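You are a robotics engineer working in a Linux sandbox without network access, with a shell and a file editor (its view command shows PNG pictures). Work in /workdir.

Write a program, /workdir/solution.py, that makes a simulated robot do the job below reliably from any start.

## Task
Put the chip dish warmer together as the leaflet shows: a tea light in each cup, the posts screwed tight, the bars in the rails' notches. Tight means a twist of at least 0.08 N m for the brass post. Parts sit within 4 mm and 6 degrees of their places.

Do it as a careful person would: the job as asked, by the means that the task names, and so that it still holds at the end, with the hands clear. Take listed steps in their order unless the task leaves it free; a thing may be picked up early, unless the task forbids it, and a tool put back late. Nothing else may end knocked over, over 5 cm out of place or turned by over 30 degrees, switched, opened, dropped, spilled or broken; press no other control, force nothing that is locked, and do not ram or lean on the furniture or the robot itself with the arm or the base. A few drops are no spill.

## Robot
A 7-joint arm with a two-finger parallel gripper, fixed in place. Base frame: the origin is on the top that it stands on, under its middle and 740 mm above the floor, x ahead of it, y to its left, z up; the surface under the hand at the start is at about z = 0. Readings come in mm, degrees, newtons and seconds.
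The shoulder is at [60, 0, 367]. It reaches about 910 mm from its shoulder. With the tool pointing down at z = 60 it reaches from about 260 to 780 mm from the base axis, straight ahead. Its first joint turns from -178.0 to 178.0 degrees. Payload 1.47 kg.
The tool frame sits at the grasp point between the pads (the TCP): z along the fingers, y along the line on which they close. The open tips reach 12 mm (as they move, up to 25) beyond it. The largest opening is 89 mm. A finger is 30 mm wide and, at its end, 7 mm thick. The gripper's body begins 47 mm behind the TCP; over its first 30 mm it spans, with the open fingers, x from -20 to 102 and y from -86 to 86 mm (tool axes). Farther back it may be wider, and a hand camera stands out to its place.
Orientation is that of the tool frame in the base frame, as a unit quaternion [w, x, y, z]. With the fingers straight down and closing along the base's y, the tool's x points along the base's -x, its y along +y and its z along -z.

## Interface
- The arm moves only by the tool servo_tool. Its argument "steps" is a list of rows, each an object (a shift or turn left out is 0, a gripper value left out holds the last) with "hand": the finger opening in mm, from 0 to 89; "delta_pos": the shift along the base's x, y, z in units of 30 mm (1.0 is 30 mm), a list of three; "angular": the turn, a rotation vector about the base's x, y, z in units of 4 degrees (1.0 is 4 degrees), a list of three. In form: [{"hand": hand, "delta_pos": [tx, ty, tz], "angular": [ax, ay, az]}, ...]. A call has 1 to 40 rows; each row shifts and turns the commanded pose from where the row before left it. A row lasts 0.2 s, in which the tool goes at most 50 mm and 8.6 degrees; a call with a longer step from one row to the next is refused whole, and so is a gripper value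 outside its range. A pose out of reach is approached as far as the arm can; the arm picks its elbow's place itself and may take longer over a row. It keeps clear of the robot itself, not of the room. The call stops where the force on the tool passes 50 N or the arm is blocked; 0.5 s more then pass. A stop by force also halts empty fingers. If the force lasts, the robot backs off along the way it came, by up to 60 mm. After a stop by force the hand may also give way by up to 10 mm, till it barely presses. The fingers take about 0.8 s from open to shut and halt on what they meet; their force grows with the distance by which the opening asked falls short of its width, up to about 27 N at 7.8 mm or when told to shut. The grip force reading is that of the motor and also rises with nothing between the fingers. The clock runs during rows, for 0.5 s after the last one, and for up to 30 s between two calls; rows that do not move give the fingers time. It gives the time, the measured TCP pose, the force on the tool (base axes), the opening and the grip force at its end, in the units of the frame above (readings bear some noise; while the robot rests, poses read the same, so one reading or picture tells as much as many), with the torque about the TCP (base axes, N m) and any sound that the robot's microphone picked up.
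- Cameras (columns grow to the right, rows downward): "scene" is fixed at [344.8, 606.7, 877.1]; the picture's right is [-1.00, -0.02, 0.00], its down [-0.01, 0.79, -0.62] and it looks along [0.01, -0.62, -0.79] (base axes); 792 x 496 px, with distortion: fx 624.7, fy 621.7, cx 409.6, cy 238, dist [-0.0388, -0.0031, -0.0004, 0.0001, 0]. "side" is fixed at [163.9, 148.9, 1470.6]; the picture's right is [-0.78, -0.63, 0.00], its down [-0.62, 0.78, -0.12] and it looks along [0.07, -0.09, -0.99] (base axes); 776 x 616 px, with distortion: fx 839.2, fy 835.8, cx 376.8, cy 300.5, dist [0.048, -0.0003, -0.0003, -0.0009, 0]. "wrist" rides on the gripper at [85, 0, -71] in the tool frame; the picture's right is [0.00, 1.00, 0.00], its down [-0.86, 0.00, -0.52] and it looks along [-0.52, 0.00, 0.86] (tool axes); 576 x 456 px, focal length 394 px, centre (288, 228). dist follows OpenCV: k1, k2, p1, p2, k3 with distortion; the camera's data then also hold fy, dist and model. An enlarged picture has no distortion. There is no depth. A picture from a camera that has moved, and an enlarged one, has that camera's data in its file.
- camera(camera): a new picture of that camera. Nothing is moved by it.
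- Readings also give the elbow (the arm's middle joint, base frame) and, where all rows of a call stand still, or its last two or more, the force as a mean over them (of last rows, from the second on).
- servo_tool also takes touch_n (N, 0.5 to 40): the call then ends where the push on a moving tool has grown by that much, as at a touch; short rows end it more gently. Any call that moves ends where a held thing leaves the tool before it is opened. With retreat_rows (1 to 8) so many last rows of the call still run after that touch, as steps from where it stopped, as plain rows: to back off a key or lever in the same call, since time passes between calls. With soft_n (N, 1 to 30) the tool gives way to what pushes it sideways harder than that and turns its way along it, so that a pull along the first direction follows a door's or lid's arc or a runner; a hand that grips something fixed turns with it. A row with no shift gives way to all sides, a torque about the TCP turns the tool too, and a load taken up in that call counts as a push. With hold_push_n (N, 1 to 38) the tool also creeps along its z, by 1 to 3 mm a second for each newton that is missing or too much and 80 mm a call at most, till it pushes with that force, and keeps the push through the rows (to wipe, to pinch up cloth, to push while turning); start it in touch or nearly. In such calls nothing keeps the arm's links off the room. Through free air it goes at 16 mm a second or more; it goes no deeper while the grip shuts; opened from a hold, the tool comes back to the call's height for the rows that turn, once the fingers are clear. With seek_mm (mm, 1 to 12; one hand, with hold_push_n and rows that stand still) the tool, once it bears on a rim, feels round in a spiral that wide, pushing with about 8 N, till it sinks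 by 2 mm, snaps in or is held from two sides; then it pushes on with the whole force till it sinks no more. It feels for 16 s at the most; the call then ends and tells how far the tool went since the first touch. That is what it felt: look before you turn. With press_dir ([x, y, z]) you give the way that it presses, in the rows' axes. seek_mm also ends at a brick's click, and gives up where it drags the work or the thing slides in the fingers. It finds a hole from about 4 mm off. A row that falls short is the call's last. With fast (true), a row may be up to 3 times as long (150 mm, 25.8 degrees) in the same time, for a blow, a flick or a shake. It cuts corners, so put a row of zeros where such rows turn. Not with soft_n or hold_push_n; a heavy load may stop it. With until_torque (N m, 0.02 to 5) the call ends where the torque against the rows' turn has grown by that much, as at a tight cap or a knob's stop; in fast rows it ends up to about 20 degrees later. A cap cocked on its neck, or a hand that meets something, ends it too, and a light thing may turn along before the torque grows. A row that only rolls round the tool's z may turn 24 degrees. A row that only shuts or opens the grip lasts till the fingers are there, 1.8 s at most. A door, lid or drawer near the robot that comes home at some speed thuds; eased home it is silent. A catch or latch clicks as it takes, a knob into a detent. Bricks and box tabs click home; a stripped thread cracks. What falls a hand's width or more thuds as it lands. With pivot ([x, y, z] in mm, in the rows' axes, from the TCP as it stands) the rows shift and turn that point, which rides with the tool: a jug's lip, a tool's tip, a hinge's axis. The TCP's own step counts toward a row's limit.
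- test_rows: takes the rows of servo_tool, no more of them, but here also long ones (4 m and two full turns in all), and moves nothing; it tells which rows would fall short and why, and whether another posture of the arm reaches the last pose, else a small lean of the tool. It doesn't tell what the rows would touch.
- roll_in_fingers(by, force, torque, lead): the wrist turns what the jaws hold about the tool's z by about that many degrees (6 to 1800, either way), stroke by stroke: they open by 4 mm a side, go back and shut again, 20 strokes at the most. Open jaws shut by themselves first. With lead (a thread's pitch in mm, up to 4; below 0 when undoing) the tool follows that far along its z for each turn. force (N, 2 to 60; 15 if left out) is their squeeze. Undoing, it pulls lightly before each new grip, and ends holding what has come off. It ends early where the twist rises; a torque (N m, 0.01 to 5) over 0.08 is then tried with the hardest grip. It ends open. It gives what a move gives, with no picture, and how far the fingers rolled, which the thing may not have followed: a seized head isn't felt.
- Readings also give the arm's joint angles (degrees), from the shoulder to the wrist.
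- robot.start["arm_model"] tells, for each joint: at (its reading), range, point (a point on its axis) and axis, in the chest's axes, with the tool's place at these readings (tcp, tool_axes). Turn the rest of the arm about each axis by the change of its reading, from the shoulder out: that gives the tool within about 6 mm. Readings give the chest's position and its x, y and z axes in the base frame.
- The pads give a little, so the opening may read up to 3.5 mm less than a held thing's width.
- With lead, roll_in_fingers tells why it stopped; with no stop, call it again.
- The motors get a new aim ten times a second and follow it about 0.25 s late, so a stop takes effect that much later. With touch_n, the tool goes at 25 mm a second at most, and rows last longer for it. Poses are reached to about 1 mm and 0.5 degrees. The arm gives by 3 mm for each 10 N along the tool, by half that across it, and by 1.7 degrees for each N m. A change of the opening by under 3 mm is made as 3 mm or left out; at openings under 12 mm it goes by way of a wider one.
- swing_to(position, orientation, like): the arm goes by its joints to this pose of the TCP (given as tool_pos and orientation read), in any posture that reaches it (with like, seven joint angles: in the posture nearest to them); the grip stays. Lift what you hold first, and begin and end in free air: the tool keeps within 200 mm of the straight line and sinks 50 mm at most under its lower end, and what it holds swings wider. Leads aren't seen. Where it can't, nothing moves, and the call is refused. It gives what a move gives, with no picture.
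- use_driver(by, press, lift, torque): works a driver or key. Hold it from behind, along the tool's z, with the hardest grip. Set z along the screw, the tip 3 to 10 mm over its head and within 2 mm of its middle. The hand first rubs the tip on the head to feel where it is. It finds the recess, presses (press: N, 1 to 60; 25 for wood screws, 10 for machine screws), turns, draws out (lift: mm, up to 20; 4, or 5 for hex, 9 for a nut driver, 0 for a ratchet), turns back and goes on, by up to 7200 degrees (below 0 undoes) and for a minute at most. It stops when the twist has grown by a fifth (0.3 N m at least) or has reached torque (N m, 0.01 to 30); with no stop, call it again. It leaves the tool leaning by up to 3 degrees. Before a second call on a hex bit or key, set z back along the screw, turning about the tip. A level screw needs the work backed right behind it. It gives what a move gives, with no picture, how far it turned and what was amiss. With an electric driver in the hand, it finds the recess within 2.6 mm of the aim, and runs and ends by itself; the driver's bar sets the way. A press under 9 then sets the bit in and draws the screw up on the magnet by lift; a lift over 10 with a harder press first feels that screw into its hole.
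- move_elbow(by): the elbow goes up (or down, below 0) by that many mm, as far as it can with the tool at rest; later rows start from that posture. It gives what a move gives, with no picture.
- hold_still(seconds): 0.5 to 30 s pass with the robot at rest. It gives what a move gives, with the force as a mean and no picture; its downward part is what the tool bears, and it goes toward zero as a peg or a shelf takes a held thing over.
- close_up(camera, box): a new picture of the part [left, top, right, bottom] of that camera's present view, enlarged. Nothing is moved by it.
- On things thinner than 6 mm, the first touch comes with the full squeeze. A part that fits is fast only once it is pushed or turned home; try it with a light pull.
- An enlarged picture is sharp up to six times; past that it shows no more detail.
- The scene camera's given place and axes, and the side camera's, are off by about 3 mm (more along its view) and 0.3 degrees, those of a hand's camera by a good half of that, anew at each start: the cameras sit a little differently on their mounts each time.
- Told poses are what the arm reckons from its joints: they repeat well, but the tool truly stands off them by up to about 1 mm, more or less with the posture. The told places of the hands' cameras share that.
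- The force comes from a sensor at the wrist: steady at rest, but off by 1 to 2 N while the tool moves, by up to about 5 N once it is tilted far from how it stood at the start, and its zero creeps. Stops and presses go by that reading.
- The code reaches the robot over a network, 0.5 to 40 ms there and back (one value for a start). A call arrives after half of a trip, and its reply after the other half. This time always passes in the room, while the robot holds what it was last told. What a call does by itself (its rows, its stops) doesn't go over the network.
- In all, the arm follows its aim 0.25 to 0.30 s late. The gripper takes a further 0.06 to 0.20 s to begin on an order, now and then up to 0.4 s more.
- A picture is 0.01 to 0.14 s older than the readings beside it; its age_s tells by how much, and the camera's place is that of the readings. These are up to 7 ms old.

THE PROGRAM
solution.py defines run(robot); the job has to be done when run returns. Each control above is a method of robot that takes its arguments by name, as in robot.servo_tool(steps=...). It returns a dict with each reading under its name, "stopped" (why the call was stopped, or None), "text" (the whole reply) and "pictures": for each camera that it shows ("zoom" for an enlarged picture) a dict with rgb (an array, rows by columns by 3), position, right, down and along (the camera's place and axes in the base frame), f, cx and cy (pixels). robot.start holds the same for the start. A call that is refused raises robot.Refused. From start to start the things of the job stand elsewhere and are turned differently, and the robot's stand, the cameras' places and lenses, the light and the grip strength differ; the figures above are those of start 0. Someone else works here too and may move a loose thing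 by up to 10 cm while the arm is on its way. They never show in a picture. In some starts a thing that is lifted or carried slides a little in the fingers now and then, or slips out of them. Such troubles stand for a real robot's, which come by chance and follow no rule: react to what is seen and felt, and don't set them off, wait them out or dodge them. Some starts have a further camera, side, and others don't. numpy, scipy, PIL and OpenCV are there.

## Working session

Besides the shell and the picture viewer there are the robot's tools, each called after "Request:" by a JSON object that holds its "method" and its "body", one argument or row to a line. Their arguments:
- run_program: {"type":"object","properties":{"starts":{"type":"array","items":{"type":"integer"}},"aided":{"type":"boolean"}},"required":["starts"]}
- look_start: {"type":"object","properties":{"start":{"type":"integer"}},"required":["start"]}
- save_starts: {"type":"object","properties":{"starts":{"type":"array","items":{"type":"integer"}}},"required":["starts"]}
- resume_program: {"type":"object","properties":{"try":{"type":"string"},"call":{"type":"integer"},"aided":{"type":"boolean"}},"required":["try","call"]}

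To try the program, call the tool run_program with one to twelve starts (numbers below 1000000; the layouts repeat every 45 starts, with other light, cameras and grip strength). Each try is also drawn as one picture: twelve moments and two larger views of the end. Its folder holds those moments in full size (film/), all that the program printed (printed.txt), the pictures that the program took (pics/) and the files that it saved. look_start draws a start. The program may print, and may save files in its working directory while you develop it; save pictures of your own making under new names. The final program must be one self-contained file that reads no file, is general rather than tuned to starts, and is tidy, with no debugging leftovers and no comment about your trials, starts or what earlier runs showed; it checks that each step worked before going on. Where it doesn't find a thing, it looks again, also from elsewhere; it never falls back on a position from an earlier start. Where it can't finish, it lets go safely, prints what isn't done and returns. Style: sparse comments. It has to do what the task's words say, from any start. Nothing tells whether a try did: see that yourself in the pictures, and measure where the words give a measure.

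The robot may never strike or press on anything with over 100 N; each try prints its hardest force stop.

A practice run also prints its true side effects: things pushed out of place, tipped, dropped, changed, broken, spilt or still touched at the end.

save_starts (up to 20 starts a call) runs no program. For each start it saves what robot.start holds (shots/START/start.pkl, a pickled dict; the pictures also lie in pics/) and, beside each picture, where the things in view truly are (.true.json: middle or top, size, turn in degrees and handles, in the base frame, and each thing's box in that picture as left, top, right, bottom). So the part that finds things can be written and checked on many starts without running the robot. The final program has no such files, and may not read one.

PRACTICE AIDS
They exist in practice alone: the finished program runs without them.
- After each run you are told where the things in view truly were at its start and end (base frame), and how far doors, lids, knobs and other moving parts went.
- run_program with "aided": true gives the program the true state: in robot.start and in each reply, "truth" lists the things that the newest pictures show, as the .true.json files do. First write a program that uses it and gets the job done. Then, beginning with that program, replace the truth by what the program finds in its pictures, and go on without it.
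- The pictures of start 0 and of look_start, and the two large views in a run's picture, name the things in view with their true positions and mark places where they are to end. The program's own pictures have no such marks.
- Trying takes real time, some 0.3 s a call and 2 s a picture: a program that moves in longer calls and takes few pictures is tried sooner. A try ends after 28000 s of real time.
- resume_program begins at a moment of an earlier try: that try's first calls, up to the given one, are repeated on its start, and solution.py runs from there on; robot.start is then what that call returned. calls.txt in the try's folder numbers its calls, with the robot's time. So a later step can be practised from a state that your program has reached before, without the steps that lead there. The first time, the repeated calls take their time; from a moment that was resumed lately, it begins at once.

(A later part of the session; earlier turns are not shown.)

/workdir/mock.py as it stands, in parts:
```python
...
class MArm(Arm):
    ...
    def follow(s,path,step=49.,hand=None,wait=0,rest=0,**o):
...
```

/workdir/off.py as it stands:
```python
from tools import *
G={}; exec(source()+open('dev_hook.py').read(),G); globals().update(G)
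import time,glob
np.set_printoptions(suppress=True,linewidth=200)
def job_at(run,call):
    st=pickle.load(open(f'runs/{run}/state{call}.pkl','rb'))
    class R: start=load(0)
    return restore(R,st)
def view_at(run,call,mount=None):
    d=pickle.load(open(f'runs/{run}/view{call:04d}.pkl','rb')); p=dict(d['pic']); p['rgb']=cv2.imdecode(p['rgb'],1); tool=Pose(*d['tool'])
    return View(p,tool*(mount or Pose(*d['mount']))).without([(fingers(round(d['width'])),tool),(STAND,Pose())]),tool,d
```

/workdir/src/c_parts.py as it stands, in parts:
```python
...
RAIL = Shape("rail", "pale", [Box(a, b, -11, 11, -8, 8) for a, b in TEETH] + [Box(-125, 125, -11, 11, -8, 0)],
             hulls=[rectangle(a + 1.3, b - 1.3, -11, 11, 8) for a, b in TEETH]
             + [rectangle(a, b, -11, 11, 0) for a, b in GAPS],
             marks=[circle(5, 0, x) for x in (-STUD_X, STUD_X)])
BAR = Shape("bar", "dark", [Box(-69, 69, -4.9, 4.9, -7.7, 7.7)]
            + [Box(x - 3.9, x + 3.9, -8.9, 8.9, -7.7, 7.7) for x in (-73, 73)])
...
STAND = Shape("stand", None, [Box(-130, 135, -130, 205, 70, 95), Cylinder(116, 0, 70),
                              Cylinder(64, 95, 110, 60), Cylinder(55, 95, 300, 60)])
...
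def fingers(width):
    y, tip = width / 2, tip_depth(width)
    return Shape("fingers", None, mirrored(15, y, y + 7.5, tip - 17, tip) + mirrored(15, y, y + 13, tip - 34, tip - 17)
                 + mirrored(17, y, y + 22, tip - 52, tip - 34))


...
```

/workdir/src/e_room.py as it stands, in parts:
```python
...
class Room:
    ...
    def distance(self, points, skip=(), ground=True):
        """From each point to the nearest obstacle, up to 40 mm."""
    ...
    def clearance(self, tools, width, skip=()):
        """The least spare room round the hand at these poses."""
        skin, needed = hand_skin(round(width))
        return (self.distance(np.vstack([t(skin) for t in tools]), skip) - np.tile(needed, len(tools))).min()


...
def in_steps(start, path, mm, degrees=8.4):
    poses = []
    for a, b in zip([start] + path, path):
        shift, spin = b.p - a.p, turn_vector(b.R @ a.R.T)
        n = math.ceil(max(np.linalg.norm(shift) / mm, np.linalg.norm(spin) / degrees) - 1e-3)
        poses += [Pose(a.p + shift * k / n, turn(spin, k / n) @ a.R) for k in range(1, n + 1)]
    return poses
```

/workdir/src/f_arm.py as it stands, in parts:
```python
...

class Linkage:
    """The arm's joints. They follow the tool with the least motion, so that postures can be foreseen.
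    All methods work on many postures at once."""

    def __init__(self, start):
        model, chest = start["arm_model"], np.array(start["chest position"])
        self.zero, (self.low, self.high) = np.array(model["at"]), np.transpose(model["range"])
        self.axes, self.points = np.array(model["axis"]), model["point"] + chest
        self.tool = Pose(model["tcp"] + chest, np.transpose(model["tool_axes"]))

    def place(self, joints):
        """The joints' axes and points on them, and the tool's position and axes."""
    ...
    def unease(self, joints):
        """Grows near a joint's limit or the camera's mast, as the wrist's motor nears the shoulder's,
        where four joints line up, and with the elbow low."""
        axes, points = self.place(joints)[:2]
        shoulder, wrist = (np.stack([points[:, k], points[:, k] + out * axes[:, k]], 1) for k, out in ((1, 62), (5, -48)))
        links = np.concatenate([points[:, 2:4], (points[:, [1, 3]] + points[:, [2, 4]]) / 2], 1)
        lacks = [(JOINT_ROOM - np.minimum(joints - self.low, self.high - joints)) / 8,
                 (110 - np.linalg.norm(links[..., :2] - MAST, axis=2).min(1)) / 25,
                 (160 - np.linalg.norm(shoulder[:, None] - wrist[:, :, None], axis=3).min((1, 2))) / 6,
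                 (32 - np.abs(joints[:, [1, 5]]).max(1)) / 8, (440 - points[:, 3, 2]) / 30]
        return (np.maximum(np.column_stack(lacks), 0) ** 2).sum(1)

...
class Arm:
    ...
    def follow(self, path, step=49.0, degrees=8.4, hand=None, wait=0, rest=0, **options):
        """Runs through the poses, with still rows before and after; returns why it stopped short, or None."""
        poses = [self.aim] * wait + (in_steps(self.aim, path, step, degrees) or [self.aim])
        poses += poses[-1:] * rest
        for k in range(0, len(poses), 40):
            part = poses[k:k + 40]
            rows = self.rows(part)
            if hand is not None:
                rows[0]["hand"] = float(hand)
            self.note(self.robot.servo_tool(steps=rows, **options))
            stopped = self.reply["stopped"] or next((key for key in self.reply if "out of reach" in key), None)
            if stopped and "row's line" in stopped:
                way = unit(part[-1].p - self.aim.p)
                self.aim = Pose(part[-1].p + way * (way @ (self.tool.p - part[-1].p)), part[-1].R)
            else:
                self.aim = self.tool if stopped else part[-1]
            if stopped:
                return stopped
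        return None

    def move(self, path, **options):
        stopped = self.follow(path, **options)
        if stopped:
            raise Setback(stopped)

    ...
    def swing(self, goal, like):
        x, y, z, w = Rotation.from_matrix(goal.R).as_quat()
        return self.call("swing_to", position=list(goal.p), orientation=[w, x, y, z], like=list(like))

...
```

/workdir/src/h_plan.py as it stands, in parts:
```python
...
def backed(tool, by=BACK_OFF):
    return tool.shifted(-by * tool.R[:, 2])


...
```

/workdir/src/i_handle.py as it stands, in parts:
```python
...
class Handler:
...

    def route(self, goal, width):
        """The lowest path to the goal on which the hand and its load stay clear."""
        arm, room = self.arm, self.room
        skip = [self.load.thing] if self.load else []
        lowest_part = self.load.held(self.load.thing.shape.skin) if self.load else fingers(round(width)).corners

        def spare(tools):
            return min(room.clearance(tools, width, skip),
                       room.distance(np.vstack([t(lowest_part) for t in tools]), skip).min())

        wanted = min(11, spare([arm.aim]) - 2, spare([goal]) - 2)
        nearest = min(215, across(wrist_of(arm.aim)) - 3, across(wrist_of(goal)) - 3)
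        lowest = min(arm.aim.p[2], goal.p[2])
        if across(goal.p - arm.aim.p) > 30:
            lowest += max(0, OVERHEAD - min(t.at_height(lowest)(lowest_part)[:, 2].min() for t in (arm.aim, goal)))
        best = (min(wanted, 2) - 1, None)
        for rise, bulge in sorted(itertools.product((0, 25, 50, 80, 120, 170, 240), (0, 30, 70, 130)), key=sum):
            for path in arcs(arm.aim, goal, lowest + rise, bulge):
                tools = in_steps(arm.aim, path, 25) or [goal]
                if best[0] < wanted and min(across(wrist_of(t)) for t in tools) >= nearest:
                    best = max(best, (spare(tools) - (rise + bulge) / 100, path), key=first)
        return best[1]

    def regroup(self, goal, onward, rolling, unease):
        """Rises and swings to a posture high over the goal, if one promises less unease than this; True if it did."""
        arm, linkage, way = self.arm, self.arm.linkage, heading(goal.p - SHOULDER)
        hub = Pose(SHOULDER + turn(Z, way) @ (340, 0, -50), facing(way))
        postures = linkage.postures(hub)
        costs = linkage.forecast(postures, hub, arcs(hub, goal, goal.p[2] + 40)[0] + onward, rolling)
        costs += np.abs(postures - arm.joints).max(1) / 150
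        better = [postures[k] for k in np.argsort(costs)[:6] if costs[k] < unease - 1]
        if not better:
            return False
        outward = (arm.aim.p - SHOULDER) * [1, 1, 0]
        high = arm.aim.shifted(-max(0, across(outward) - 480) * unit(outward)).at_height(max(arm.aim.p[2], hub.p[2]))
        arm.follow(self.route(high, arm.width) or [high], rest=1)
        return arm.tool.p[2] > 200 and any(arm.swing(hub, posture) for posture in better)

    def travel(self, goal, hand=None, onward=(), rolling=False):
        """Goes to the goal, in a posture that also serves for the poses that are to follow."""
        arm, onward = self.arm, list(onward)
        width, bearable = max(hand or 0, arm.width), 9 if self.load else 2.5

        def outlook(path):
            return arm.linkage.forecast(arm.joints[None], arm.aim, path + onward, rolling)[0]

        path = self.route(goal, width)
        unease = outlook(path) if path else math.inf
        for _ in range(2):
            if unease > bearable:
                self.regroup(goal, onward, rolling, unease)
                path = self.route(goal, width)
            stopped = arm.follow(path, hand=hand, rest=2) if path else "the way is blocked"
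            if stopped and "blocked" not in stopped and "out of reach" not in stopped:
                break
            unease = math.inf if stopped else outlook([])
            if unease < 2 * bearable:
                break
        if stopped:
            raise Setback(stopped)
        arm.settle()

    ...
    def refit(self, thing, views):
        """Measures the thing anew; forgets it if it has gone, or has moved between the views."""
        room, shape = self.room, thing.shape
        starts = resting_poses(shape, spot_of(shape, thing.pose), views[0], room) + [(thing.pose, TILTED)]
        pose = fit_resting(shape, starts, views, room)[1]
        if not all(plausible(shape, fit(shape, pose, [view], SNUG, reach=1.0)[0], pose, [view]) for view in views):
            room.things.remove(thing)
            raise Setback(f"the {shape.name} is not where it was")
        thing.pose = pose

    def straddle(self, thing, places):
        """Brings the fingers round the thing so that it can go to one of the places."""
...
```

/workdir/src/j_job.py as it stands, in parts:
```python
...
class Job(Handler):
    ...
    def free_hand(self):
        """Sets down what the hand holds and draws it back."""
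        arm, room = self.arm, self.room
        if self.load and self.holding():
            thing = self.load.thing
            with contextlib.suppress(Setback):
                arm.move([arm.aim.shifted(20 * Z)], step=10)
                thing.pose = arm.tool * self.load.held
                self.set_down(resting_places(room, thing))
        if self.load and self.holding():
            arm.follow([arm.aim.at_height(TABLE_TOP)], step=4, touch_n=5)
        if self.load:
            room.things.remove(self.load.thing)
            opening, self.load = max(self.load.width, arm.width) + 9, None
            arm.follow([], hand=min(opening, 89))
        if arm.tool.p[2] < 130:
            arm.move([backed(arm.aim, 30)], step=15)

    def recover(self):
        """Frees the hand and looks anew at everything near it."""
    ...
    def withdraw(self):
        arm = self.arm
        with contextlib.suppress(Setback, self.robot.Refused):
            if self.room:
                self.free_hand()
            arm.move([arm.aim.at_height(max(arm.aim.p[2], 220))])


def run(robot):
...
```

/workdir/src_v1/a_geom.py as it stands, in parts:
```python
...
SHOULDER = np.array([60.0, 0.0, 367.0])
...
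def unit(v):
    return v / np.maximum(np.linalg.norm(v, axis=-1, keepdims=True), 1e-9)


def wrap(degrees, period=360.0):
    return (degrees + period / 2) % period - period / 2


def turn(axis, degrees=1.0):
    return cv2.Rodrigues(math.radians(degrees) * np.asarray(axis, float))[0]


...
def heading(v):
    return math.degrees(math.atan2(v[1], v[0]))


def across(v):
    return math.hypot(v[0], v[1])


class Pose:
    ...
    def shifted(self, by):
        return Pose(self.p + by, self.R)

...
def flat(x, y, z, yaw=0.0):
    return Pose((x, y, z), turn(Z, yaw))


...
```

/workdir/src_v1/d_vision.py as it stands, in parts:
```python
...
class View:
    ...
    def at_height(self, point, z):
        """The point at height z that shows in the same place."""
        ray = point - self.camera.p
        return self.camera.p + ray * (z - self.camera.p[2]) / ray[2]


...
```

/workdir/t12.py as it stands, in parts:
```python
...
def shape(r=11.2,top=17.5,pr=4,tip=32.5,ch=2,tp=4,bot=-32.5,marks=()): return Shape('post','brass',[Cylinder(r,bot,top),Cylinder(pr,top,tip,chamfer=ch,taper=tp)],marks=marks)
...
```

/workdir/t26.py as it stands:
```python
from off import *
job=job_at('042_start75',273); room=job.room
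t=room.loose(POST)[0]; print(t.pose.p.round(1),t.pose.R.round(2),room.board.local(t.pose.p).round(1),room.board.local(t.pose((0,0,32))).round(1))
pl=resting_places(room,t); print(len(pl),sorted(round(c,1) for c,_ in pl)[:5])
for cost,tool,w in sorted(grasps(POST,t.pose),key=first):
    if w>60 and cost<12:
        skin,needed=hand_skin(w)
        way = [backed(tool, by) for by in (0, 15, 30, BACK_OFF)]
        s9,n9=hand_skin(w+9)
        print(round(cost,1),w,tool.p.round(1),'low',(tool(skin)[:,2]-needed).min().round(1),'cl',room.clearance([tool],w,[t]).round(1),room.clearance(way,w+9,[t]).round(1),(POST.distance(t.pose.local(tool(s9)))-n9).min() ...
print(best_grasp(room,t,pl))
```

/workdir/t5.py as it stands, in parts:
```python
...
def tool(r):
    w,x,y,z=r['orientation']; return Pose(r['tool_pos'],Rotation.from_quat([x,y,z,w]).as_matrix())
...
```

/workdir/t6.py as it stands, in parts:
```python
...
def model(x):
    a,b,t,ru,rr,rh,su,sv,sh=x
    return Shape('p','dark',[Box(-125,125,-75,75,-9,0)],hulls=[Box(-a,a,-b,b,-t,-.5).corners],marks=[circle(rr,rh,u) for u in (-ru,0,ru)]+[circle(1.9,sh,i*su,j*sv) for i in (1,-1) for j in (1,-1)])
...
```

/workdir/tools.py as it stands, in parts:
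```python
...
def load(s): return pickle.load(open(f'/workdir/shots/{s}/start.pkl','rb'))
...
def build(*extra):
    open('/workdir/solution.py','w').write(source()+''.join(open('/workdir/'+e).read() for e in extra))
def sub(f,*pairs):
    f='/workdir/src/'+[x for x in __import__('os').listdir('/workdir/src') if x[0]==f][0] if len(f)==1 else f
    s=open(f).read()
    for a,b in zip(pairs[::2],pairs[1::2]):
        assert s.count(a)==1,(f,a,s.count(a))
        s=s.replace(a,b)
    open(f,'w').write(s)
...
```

```bash
cd /workdir && python3 t26.py | cut -c1-200 | head -60; grep -n "" runs/042_start75/log.txt | sed -n '1,400p' | grep -v "plate \[" | tail -70 | cut -c1-220
```

```text
[291.7 141.3  10.8] [[-0.   -0.82 -0.58]
 [ 0.    0.58 -0.82]
 [ 1.   -0.    0.  ]] [186.6 142.6   0.8] [155.1 137.2   0.8]
204 [np.float64(1.2), np.float64(1.2), np.float64(1.3), np.float64(1.3), np.float64(1.3)]
8.4 65 [294.2 139.5  22.4] low 1.8 cl -3.8 -5.8 3.5
8.5 65 [289.3 143.   22.4] low 1.8 cl -3.8 -5.8 3.5
8.8 65 [298.3 136.7  22.4] low 1.8 cl -3.8 -5.8 3.5
8.9 65 [285.2 145.9  22.4] low 1.8 cl -2.0 -2.8 3.5
9.2 65 [295.1 138.9  24.7] low 1.8 cl -4.6 -5.8 3.5
9.3 65 [290.2 142.3  24.7] low 1.8 cl -3.8 -5.7 3.5
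9.3 65 [293.2 140.2  24.7] low 1.8 cl -4.0 -2.7 3.5
9.3 65 [288.3 143.7  24.7] low 1.8 cl -3.1 -1.7 3.5
9.6 65 [299.2 136.   24.7] low 1.8 cl -4.9 -5.8 3.5
9.7 65 [297.3 137.3  24.7] low 1.8 cl -5.1 -2.7 3.5
9.7 65 [286.1 145.2  24.7] low 1.8 cl -0.6 -0.8 3.5
9.8 65 [284.2 146.6  24.7] low 1.8 cl -3.0 -0.6 3.5
10.0 65 [296.1 138.2  26.4] low 1.8 cl -3.8 -5.9 3.5
10.1 65 [291.2 141.6  26.4] low 1.8 cl -2.9 -3.3 3.5
10.2 65 [292.2 140.9  26.4] low 1.8 cl -2.0 0.2 3.5
10.2 65 [287.3 144.4  26.4] low 1.8 cl 0.0 1.2 3.5
10.4 65 [300.2 135.3  26.4] low 1.8 cl -5.9 -5.9 3.5
10.5 65 [287.1 144.5  26.4] low 1.8 cl 1.2 -0.2 3.5
10.5 65 [296.3 138.   26.4] low 1.8 cl -4.1 -1.8 3.5
10.6 65 [289.3 143.   22.4] low 1.8 cl -3.8 -5.8 3.5
10.7 65 [283.3 147.2  26.4] low 1.8 cl 0.5 2.5 3.5
10.7 65 [294.2 139.5  22.4] low 1.8 cl -3.8 -5.8 3.5
10.8 65 [296.8 137.7  27.3] low 1.8 cl -3.8 -5.9 3.5
10.9 65 [291.9 141.1  27.3] low 1.8 cl -1.3 -1.2 3.5
11.0 65 [285.2 145.9  22.4] low 1.8 cl -2.0 -2.8 3.5
11.0 65 [291.5 141.4  27.3] low 1.8 cl -2.0 -0.1 3.5
11.1 65 [286.6 144.9  27.3] low 1.8 cl 0.8 2.9 3.5
11.2 65 [298.3 136.7  22.4] low 1.8 cl -3.8 -5.8 3.5
11.2 65 [300.9 134.8  27.3] low 1.8 cl -4.2 -5.9 3.5
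11.3 65 [287.8 144.   27.3] low 1.8 cl 1.8 1.7 3.5
11.4 65 [295.6 138.5  27.3] low 1.8 cl -2.2 -1.4 3.5
11.4 65 [288.3 143.7  24.7] low 1.8 cl -3.1 -1.7 3.5
11.5 65 [293.2 140.2  24.7] low 1.8 cl -4.0 -2.7 3.5
11.5 65 [282.5 147.7  27.3] low 1.8 cl 1.8 3.9 3.5
11.5 65 [290.2 142.3  24.7] low 1.8 cl -3.8 -5.7 3.5
11.6 65 [295.1 138.9  24.7] low 1.8 cl -4.6 -5.8 3.5
11.8 65 [284.2 146.6  24.7] low 1.8 cl -3.0 -0.6 3.5
11.9 65 [286.1 145.2  24.7] low 1.8 cl -0.6 -0.8 3.5
12.0 65 [297.3 137.3  24.7] low 1.8 cl -5.1 -2.7 3.5
(np.float64(12.353944897738307), <Pose object at 0x7fa6f3dac110>, (65, 87, <Pose object at 0x7fa6f3daf950>))
97:-- #182 t=351 set down
98:  #184 SWING True [ -28.    8.   14.  138. -112.  -59.   41.] -> [-73.  60. 121. 138. -48.  86.  43.] off 1.0 4s w37
99:  #186 refit post e[-0.6 -0.3 -0.4] tilt 0/0 s0.52 f0.94 
100:  #188 picked post at [429. 207.  43.] lean -0 twist 1 w 22.0 Fz -2.1
101:  #189 MISPREDICT [-44.  63.  72. 131. -79.  60.  49.] -> [-25. -15.  38. 175.  29.  20. -21.] foreseen [-113.   54.   94.  169.  -78.   55.   48.]
102:  #190 REFUSED swing_to it found no way there; nothing moved
103:  #190 SWING False [-25. -54.  22. 157.  18.  76. -21.] -> [-25. -54.  22. 157.  18.  76. -21.] off 115.0 0s w22
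104:  #191 SWING True [-25. -54.  22. 157.  18.  76. -21.] -> [ 83. -64. -59. 138. -50.  89.  45.] off 3.0 3s w22
105:  #193 load post shift [-0.7 -0.1 -0.2] [-0.   0.1 -0. ] e[ 0.  -0.3 -0.5] tilt 0/0 w 22.0 s0.47 f0.85
107:  #198 above -0.8 F [ 0.5  0.7 -3.7] J [  73.  -68. -100.  166.  -94.   66.   54.]
108:  #214 screwed True -174:0.00 240:-0.01 -239:0.01 240:0.02 -240:0.00 240:0.01 -240:0.01 240:0.03 -240:0.00 240:-0.07!J-11 6:0.13 6:0.12 6:0.10 6:0.12 6:0.30 36:0.01 [  72.  -71. -100.  166.  -95.   69.   54.] elbow 4
109:  #216 seated post True 0.48 f0.82 [-0.7  0.1  0.6] [-0.1  0.  -0.1] e[ 0.5  0.3 -0.4] tilt 0/0
110:-- #216 t=437 insert
111:  #218 refit post e[ 0.6 -0.5 -0.2] tilt 90/90 s0.49 f0.97 pin 0.68
112:  #220 SWING True [ 91. -78. -51. 156. -65.  80.  50.] -> [ 71. -34. -42. 141. -24.  68.  22.] off 4.0 2s w89
113:  #222 refit post e[ 0.6 -0.2 -0.4] tilt 90/90 s0.42 f0.94 s0.47 f0.96 pin 0.59
114:  #224 picked post at [377. 143.  21.] lean -35 twist -32 w 21.2 Fz -1.3
115:  #226 load post shift [ 0. -0. -0.] [-0.  -0.1 -0. ] e[0.6 0.1 0.3] tilt 0/0 w 21.2 s0.44 f0.96
116:  #227 MISPREDICT [ 73.  54.  -2. 143.  75. -56.  19.] -> [122.  71. -37. 149.  58. -17.  60.] foreseen [ 73.  58.  -2. 140.  74. -57.  22.]
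117:  #228 above -0.3 F [-0.2  1.  -0.9] J [123.  73. -38. 150.  53. -16.  66.]
118:-- #229 t=460 set down
119:  #230 REACH [140.  70. -44. 155.  57.  -4.  66.] [-138.9, 212.0, 429.9] out of reach, approached as far as the arm can: row 1 (row 1: the arm would meet the robot's body; short by 32.0 mm and 0.0 degrees)
120:  #231 REACH [140.  70. -44. 155.  57.  -3.  66.] [-138.9, 212.0, 429.9] out of reach, approached as far as the arm can: row 1 (row 1: the arm would meet the robot's body; short by 25.0 mm and 0.0 degrees)
121:  #232 REACH [140.  70. -44. 155.  57.  -3.  66.] [-138.9, 212.0, 429.9] out of reach, approached as far as the arm can: row 1 (row 1: the arm would meet the robot's body; short by 48.0 mm and 0.0 degrees)
122:  #233 REACH [140.  70. -44. 155.  57.  -3.  66.] [-138.9, 212.0, 429.9] out of reach, approached as far as the arm can: row 1 (row 1: the arm would meet the robot's body; short by 25.0 mm and 0.0 degrees)
123:Trying again: out of reach, approached as far as the arm can.
124:  #234 REACH [140.  70. -44. 155.  57.  -3.  66.] [-138.9, 212.0, 429.9] out of reach, approached as far as the arm can: row 1 (row 1: the arm would meet the robot's body; short by 15.0 mm and 0.0 degrees)
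125:  #235 REACH [140.  70. -44. 155.  57.  -3.  66.] [-138.9, 212.0, 429.9] out of reach, approached as far as the arm can: row 1 (row 1: the arm would meet the robot's body; short by 48.0 mm and 0.0 degrees)
126:  #238 SWING True [ 63. -17. -32. 133. -10.  62.  37.] -> [104. -57. -58. 139. -45.  83.  40.] off 5.0 2s w44
127:  #240 refit post e[-0.3  0.  -0.5] tilt 0/0 s0.55 f0.93 
128:  #243 picked post at [405. 188.  43.] lean 0 twist -29 w 22.0 Fz -2.1
129:  #245 load post shift [ 0.  -0.  -0.1] [0.  0.1 0. ] e[ 0.6 -0.3  0.2] tilt 0/0 w 22.0 s0.53 f0.89
131:  #248 above -0.7 F [ 0.4 -0.2 -3.8] J [  60.  -35. -116.  150.  -69.   34.   62.]
132:  #264 screwed True -182:0.00 240:0.00 -235:0.00 240:0.01 -241:-0.01 240:0.02 -241:0.00 240:0.01 -240:0.00 240:-0.10!J-7 6:0.11 6:0.12 6:0.11 6:0.04 6:0.27 40:0.01 [  57.  -39. -113.  150.  -72.   37.   60.] elbow 58
133:  #266 seated post True 0.51 f0.85 [-1.2 -1.7  0.3] [-0.3  0.2 -0.1] e[-0.6  1.4 -0.4] tilt 0/0
134:-- #266 t=544 insert
135:  #268 refit post e[ 0.1  0.2 -0.1] tilt 90/90 s0.58 f0.92 pin 0.73
136:Trying again: no way to take the post.
138:  stock [('rai', 168, -380, 18), ('rai', 56, -395, 19), ('bar', 59, -231, 18), ('bar', -20, -310, 18), ('bar', 99, -191, 18), ('bar', 19, -270, 18), ('pos', 292, 141, 11)]
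139:-- #273 t=553 recover
140:  #275 refit post e[-0.1 -0.  -0.1] tilt 90/90 s0.58 f0.92 pin 0.71
141:Trying again: no way to take the post.
143:  stock [('rai', 168, -380, 18), ('rai', 56, -395, 19), ('bar', 59, -231, 18), ('bar', -20, -310, 18), ('bar', 99, -191, 18), ('bar', 19, -270, 18), ('pos', 292, 141, 11)]
144:-- #280 t=562 recover
145:  #281 RESYNC [ 0.2  0.1 -2. ] [-0.1  0.1  0.3] [104. -54. -94. 164. -87.  52.  56.]
146:  #283 refit post e[-0.   0.1 -0.1] tilt 90/90 s0.58 f0.92 pin 0.70
147:Trying again: no way to take the post.
149:  stock [('rai', 168, -380, 18), ('rai', 56, -395, 19), ('bar', 59, -231, 18), ('bar', -20, -310, 18), ('bar', 99, -191, 18), ('bar', 19, -270, 18), ('pos', 292, 141, 11)]
150:-- #288 t=572 recover
151:  #290 refit post e[-0.1 -0.1 -0.1] tilt 90/90 s0.58 f0.92 pin 0.74
152:Trying again: no way to take the post.
154:  stock [('rai', 168, -380, 18), ('rai', 56, -395, 19), ('bar', 59, -231, 18), ('bar', -20, -310, 18), ('bar', 99, -191, 18), ('bar', 19, -270, 18), ('pos', 292, 141, 11)]
155:-- #295 t=582 recover
156:  #297 refit post e[-0.2  0.3 -0.1] tilt 90/90 s0.58 f0.93 pin 0.73
157:Trying again: no way to take the post.
159:  stock [('rai', 168, -380, 18), ('rai', 56, -395, 19), ('bar', 59, -231, 18), ('bar', -20, -310, 18), ('bar', 99, -191, 18), ('bar', 19, -270, 18), ('pos', 291, 141, 11)]
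160:-- #302 t=592 recover
161:  #303 RESYNC [ 0.1 -0.3 -2.4] [-0.1  0.1  0.1] [102. -74. -95. 164. -94.  71.  56.]
162:  #305 refit post e[-0.1 -0.2 -0.1] tilt 90/90 s0.58 f0.92 pin 0.73
163:Trying again: no way to take the post.
165:  stock [('rai', 168, -380, 18), ('rai', 56, -395, 19), ('bar', 59, -231, 18), ('bar', -20, -310, 18), ('bar', 99, -191, 18), ('bar', 19, -270, 18), ('pos', 292, 141, 11)]
166:-- #310 t=602 recover
167:  #312 refit post e[-0.4  0.1 -0.1] tilt 90/90 s0.58 f0.92 pin 0.73
168:Trying again: no way to take the post.
169:  #317 SWING True [107. -79. -52. 149. -60.  92.  51.] -> [ 51. -58. -58. 139. -46.  84.  41.] off 4.0 2s w89
171:  stock [('rai', 168, -380, 18), ('rai', 56, -395, 19), ('bar', 59, -231, 18), ('bar', -20, -310, 18), ('bar', 99, -191, 18), ('bar', 19, -270, 18), ('pos', 292, 141, 11)]
172:-- #319 t=614 recover
173:Stopping: too many setbacks.
174:Not installed: 1 x post, 2 x rail, 4 x bar
175:{'camera': [74.0, 0.0, 76.0], 'servo_tool': [235.0, 591.0, 869.0], 'swing_to': [11.0, 25.0, 27.0]} cpu 77
```

```bash
cd /workdir
python3 - <<'E'
from tools import *
sub('f','''        self.tool = Pose(model["tcp"] + chest, np.transpose(model["tool_axes"]))
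''','''        self.tool = Pose(model["tcp"] + chest, np.transpose(model["tool_axes"]))
        self.stuck = []
''',
'''        """Grows near a joint's limit or the camera's mast, as the wrist's motor nears the shoulder's,
        where four joints line up, and with the elbow low."""
        axes, points = self.place(joints)[:2]
        shoulder, wrist = (np.stack([points[:, k], points[:, k] + out * axes[:, k]], 1) for k, out in ((1, 62), (5, -48)))
''','''        """Grows near a joint's limit or the camera's mast, as the wrist's motor nears the shoulder's or the stand,
        where four joints line up, with the elbow low, and near postures in which the arm has got stuck."""
        axes, points = self.place(joints)[:2]
        shoulder, wrist = (points[:, [k]] + axes[:, [k]] * [[0], [out]] for k, out in ((1, 62), (5, -48)))
''',
'''                 (32 - np.abs(joints[:, [1, 5]]).max(1)) / 8, (440 - points[:, 3, 2]) / 30]
''','''                 (75 - STAND.distance(wrist.reshape(-1, 3)).reshape(-1, 2).min(1)) / 6,
                 (32 - np.abs(joints[:, [1, 5]]).max(1)) / 8, (440 - points[:, 3, 2]) / 30]
        lacks += [(25 - np.abs(joints - stuck).max(1)) / 6 for stuck in self.stuck]
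''',
'''            if stopped:
                return stopped
        return None
''','''            if jammed(stopped):
                self.linkage.stuck = self.linkage.stuck[-3:] + [self.joints]
            if stopped:
                return stopped
        return None
''',
'''class Linkage:''','''def jammed(stopped):
    return bool(stopped) and ("blocked" in stopped or "out of reach" in stopped)


class Linkage:''')
sub('i','''    def route(self, goal, width):
        """The lowest path to the goal on which the hand and its load stay clear."""
        arm, room = self.arm, self.room
        skip = [self.load.thing] if self.load else []
        lowest_part = self.load.held(self.load.thing.shape.skin) if self.load else fingers(round(width)).corners

        def spare(tools):
            return min(room.clearance(tools, width, skip),
                       room.distance(np.vstack([t(lowest_part) for t in tools]), skip).min())

        wanted = min(11, spare([arm.aim]) - 2, spare([goal]) - 2)
''','''    def lowest_part(self, width):
        return self.load.held(self.load.thing.shape.skin) if self.load else fingers(round(width)).corners

    def spare(self, tools, width):
        """The least room round the hand and its load at these poses."""
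        skip, part = [self.load.thing] if self.load else [], self.lowest_part(width)
        return min(self.room.clearance(tools, width, skip),
                   self.room.distance(np.vstack([t(part) for t in tools]), skip).min())

    def route(self, goal, width):
        """The lowest path to the goal on which the hand and its load stay clear."""
        arm, part = self.arm, self.lowest_part(width)
        wanted = min(11, self.spare([arm.aim], width) - 2, self.spare([goal], width) - 2)
''',
'''min(t.at_height(lowest)(lowest_part)[:, 2].min()''','''min(t.at_height(lowest)(part)[:, 2].min()''',
'''(spare(tools) - (rise + bulge) / 100, path)''','''(self.spare(tools, width) - (rise + bulge) / 100, path)''',
'''    def regroup(self, goal, onward, rolling, unease):
        """Rises and swings to a posture high over the goal, if one promises less unease than this; True if it did."""
''','''    def rise(self, height):
        """Lifts the hand into the open, stepping aside where the arm would meet the robot's body."""
        arm = self.arm
        for way in (0, 90, 0, -90, -90, 180, 0, 90):
            outward = (arm.aim.p - SHOULDER) * [1, 1, 0]
            high = arm.aim.shifted(-max(0, across(outward) - 480) * unit(outward)).at_height(max(arm.aim.p[2], height))
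            if not jammed(arm.follow(self.route(high, arm.width) or [high], rest=1)) or arm.tool.p[2] > 200:
                return
            aside = in_steps(arm.aim, [arm.aim.shifted(turn(Z, heading(outward) + way) @ (45, 0, 10))], 10)
            if self.spare(aside, arm.width) > min(2, self.spare([arm.aim], arm.width) - 1):
                arm.follow(aside, touch_n=8)

    def regroup(self, goal, onward, rolling, unease):
        """Swings to a posture high over the goal, if one promises less unease than this."""
''',
'''        if not better:
            return False
        outward = (arm.aim.p - SHOULDER) * [1, 1, 0]
        high = arm.aim.shifted(-max(0, across(outward) - 480) * unit(outward)).at_height(max(arm.aim.p[2], hub.p[2]))
        arm.follow(self.route(high, arm.width) or [high], rest=1)
        return arm.tool.p[2] > 200 and any(arm.swing(hub, posture) for posture in better)
''','''        if better:
            self.rise(hub.p[2])
        for posture in better:
            if arm.tool.p[2] < 200 or arm.swing(hub, posture):
                return
''',
'''            if stopped and "blocked" not in stopped and "out of reach" not in stopped:
''','''            if stopped and not jammed(stopped):
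''',
'''        thing.pose = pose

    def straddle''','''        roll = heading(pose.R[2]) - heading(thing.pose.R[2])  # keeps the same side uppermost
        thing.pose = pose * flat(0, 0, 0, roll - wrap(roll, 180) if shape in (BAR, RAIL) else roll)

    def straddle''')
sub('j','''            arm.move([backed(arm.aim, 30)], step=15)

''','''            arm.follow([backed(arm.aim, 30)], step=15)

''','''        arm = self.arm
        with contextlib.suppress(Setback, self.robot.Refused):
            if self.room:
                self.free_hand()
            arm.move([arm.aim.at_height(max(arm.aim.p[2], 220))])
''','''        if self.room:
            with contextlib.suppress(self.robot.Refused):
                self.free_hand()
                self.rise(220)
''')
E
(python3 mock.py 27 30 5 8 12 16 > m1.txt &  python3 mock.py 0 4 10 23 25 33 > m2.txt; wait); cat m1.txt m2.txt | cut -c1-220
```

```text
0 ok 16 15s rows 296s picks 25 unwinds 8+0 limits 0 U [4.3 5.  5.1] ['E56', 'E53', 'E60', 'E68'] 
4 ok 16 16s rows 293s picks 25 unwinds 12+0 limits 1 U [1.2 1.4 2.8] ['E58', 'E53', 'E51', 'E68'] 
10 ok 16 18s rows 299s picks 25 unwinds 8+0 limits 0 U [1.2 1.3 1.4] ['E38', 'E54', 'E51', 'E68'] 
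23 ok 16 18s rows 309s picks 28 unwinds 10+1 limits 4 U [0.6 1.1 7.7] ['E58', 'E70', 'E53', 'E64'] 
25 ok 16 13s rows 280s picks 21 unwinds 8+0 limits 0 U [0.9 1.3 2. ] ['E41', 'E55', 'E52', 'E61'] 
33 ok 16 16s rows 276s picks 23 unwinds 9+0 limits 0 U [0.8 1.  2.1] ['E54', 'E53', 'E51', 'E68'] Traceback (most recent call last):
  File "/workdir/mock.py", line 62, in <module>
    try: job.assemble(); res='ok'
         ~~~~~~~~~~~~^^
  File "<string>", line 1341, in assemble
  File "<string>", line 1356, in persist
  File "/workdir/mock.py", line 43, in slide_plate
    for t in bl: assert s.relocate(t,resting_places(room,t,away_from=goal))
                        ~~~~~~~~~~^^^^^^^^^^^^^^^^^^^^^^^^^^^^^^^^^^^^^^^^^
AssertionError
```

```bash
cd /workdir && sed -i 's/for t in bl: assert s.relocate/for t in bl: s.relocate/' mock.py && (python3 mock.py 27 30 5 8 12 16 > m1.txt &  python3 mock.py 4 23 0 > m2.txt; wait); cat m1.txt | cut -c1-220; cat m2.txt
```

```text
27 ok 16 17s rows 297s picks 25 unwinds 8+0 limits 0 U [2.8 4.3 5. ] ['E67', 'E53', 'E51', 'E68'] 
30 ok 16 16s rows 286s picks 24 unwinds 8+0 limits 0 U [0.9 1.5 3. ] ['E38', 'E53', 'E44', 'E68'] 
5 ok 16 15s rows 258s picks 22 unwinds 10+0 limits 0 U [0.5 0.8 1.2] ['E60', 'E54', 'E34', 'E68'] 
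8 ok 16 17s rows 295s picks 23 unwinds 10+0 limits 0 U [4.8 6.4 7.6] ['E63', 'E47', 'E56', 'E84'] 
12 ok 16 19s rows 301s picks 25 unwinds 13+0 limits 1 U [3.6 4.3 5. ] ['E56', 'E53', 'E51', 'E68'] 
16 ok 16 17s rows 267s picks 22 unwinds 10+0 limits 0 U [0.5 0.6 0.9] ['E63', 'E51', 'E65', 'E64'] 
4 ok 16 16s rows 293s picks 25 unwinds 12+0 limits 1 U [1.2 1.4 2.8] ['E58', 'E53', 'E51', 'E68'] UNWIND[105] drag(81,t-57,c15) drag(23,t-31,c15) SLIDEUNWIND[25] cup(l0,t-5)>l0,t-1,o15 cup(l0,t10)>l0,t48,o15 cup(l0,t8)>l0,t37,o15 tea(l0,t2)>l0,t4,o15 tea(l0,t-10)>l0,t-7,o15 tea(l0,t10)>l0,t-10,o15UNWIND[116] LIMIT[ 29.  43.  23. 126. -70.  73. 172.] pos(l55,t-89)>l-35,t-8,o15UNWIND[63] pos(l0,t7)E58>l0,t-4,o15UNWIND[94] pos(l-35,t64)>l55,t49,o15UNWIND[221] pos(l0,t2)E53>l0,t3,o15UNWIND[22] pos(l55,t-72)>l-35,t-13,o15UNWIND[96] pos(l0,t2)E51>l0,t4,o15 pos(l0,t-69)>l-0,t-44,o15UNWIND[114] pos(l-35,t47)>l55,t49,o15UNWIND[156] pos(l0,t2)E68>l0,t-2,o15 rai(l0,t-47)>l0,t-90,o15UNWIND[90] rai(l-30,t-55)>l-30,t-88,o15UNWIND[54] bar(l0,t53)>l0,t6,o15 bar(l0,t59)>l0,t-5,o15 bar(l-10,t45)>l-10,t16,o15 bar(l-20,t33)>l-20,t-15,o15
23 ok 16 19s rows 309s picks 28 unwinds 10+1 limits 4 U [0.6 1.1 7.7] ['E58', 'E70', 'E53', 'E64'] UNWIND[95] drag(80,t-69,c15) drag(20,t-40,c1) SLIDEUNWIND[178] cup(l0,t-3)>l0,t-5,o15 cup(l0,t37)>l0,t38,o15 cup(l0,t8)>l0,t36,o15UNWIND[45] tea(l0,t-5)>l0,t-6,o15 tea(l0,t6)>l0,t-1,o15 tea(l0,t-11)>l0,t-16,o15 pos(l-35,t-74)>l55,t-37,o15UNWIND[107] pos(l0,t-5)E58>l0,t5,o15UNWIND[87] pos(l55,t89)>l-35,t-5,o15UNWIND[158] pos(l0,t-5)E70>l0,t-6,o15 pos(l0,t-9)>l0,t52,o15UNWIND[20] pos(l-35,t-38)>l55,t-40,o15UNWIND[78] pos(l0,t7)E53>l0,t-3,o15UNWIND[96] pos(l-35,t77)>l55,t46,o15UNWIND[182] LIMIT[172. -73. -94. 138. -81.  75.  53.] LIMIT[175. -75. -99. 136. -86.  73.  54.]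 LIMIT[ 176.  -75. -101.  135.  -88.   72.   54.] pos(l0,t-1) LIMIT[174. -74. -98. 136. -84.  73.  53.]LOADSWING[94]E64>l0,t3,o15 rai(l0,t-60)>l0,t83,o15 rai(l-20,t-72)>l-20,t78,o15 bar(l0,t58)>l0,t-3,o15 bar(l-10,t50)>l-10,t-14,o15 bar(l-20,t24)>l-20,t7,o15 bar(l-20,t39)>l-20,t-24,o15
0 ok 16 18s rows 296s picks 25 unwinds 8+0 limits 0 U [4.3 5.  5.1] ['E56', 'E53', 'E60', 'E68'] UNWIND[105] drag(81,t-57,c15) drag(23,t-31,c15) SLIDEUNWIND[27] cup(l0,t3)>l0,t0,o15 cup(l0,t14)>l0,t51,o15 cup(l0,t8)>l0,t40,o15 tea(l0,t-2)>l0,t-5,o15 tea(l0,t-8)>l0,t-7,o15 tea(l0,t0)>l0,t-3,o15UNWIND[242] pos(l-35,t-68)>l55,t-46,o15UNWIND[195] pos(l0,t2)E56>l0,t-4,o15UNWIND[134] pos(l50,t28)>l-40,t16,o15UNWIND[127] pos(l0,t2)E53>l0,t3,o15 pos(l-0,t-31)>l-0,t-34,o15 pos(l55,t-35)>l-35,t-5,o15 pos(l0,t-5)E60>l0,t4,o15 pos(l-10,t22)>l-10,t45,o15UNWIND[27] pos(l55,t47)>l-35,t16,o15UNWIND[59] pos(l0,t2)E68>l0,t-2,o15 rai(l0,t-56)>l0,t-90,o15 rai(l-30,t-60)>l-30,t-88,o15 bar(l0,t53)>l0,t6,o15 bar(l0,t59)>l0,t-5,o15 bar(l-10,t45)>l-10,t16,o15 bar(l-20,t33)>l-20,t-15,o15
```

```bash
cd /workdir && python3 -c "
from tools import *; build('dev_hook.py')" && python3 -m py_compile solution.py
```

```text
(no output)
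```

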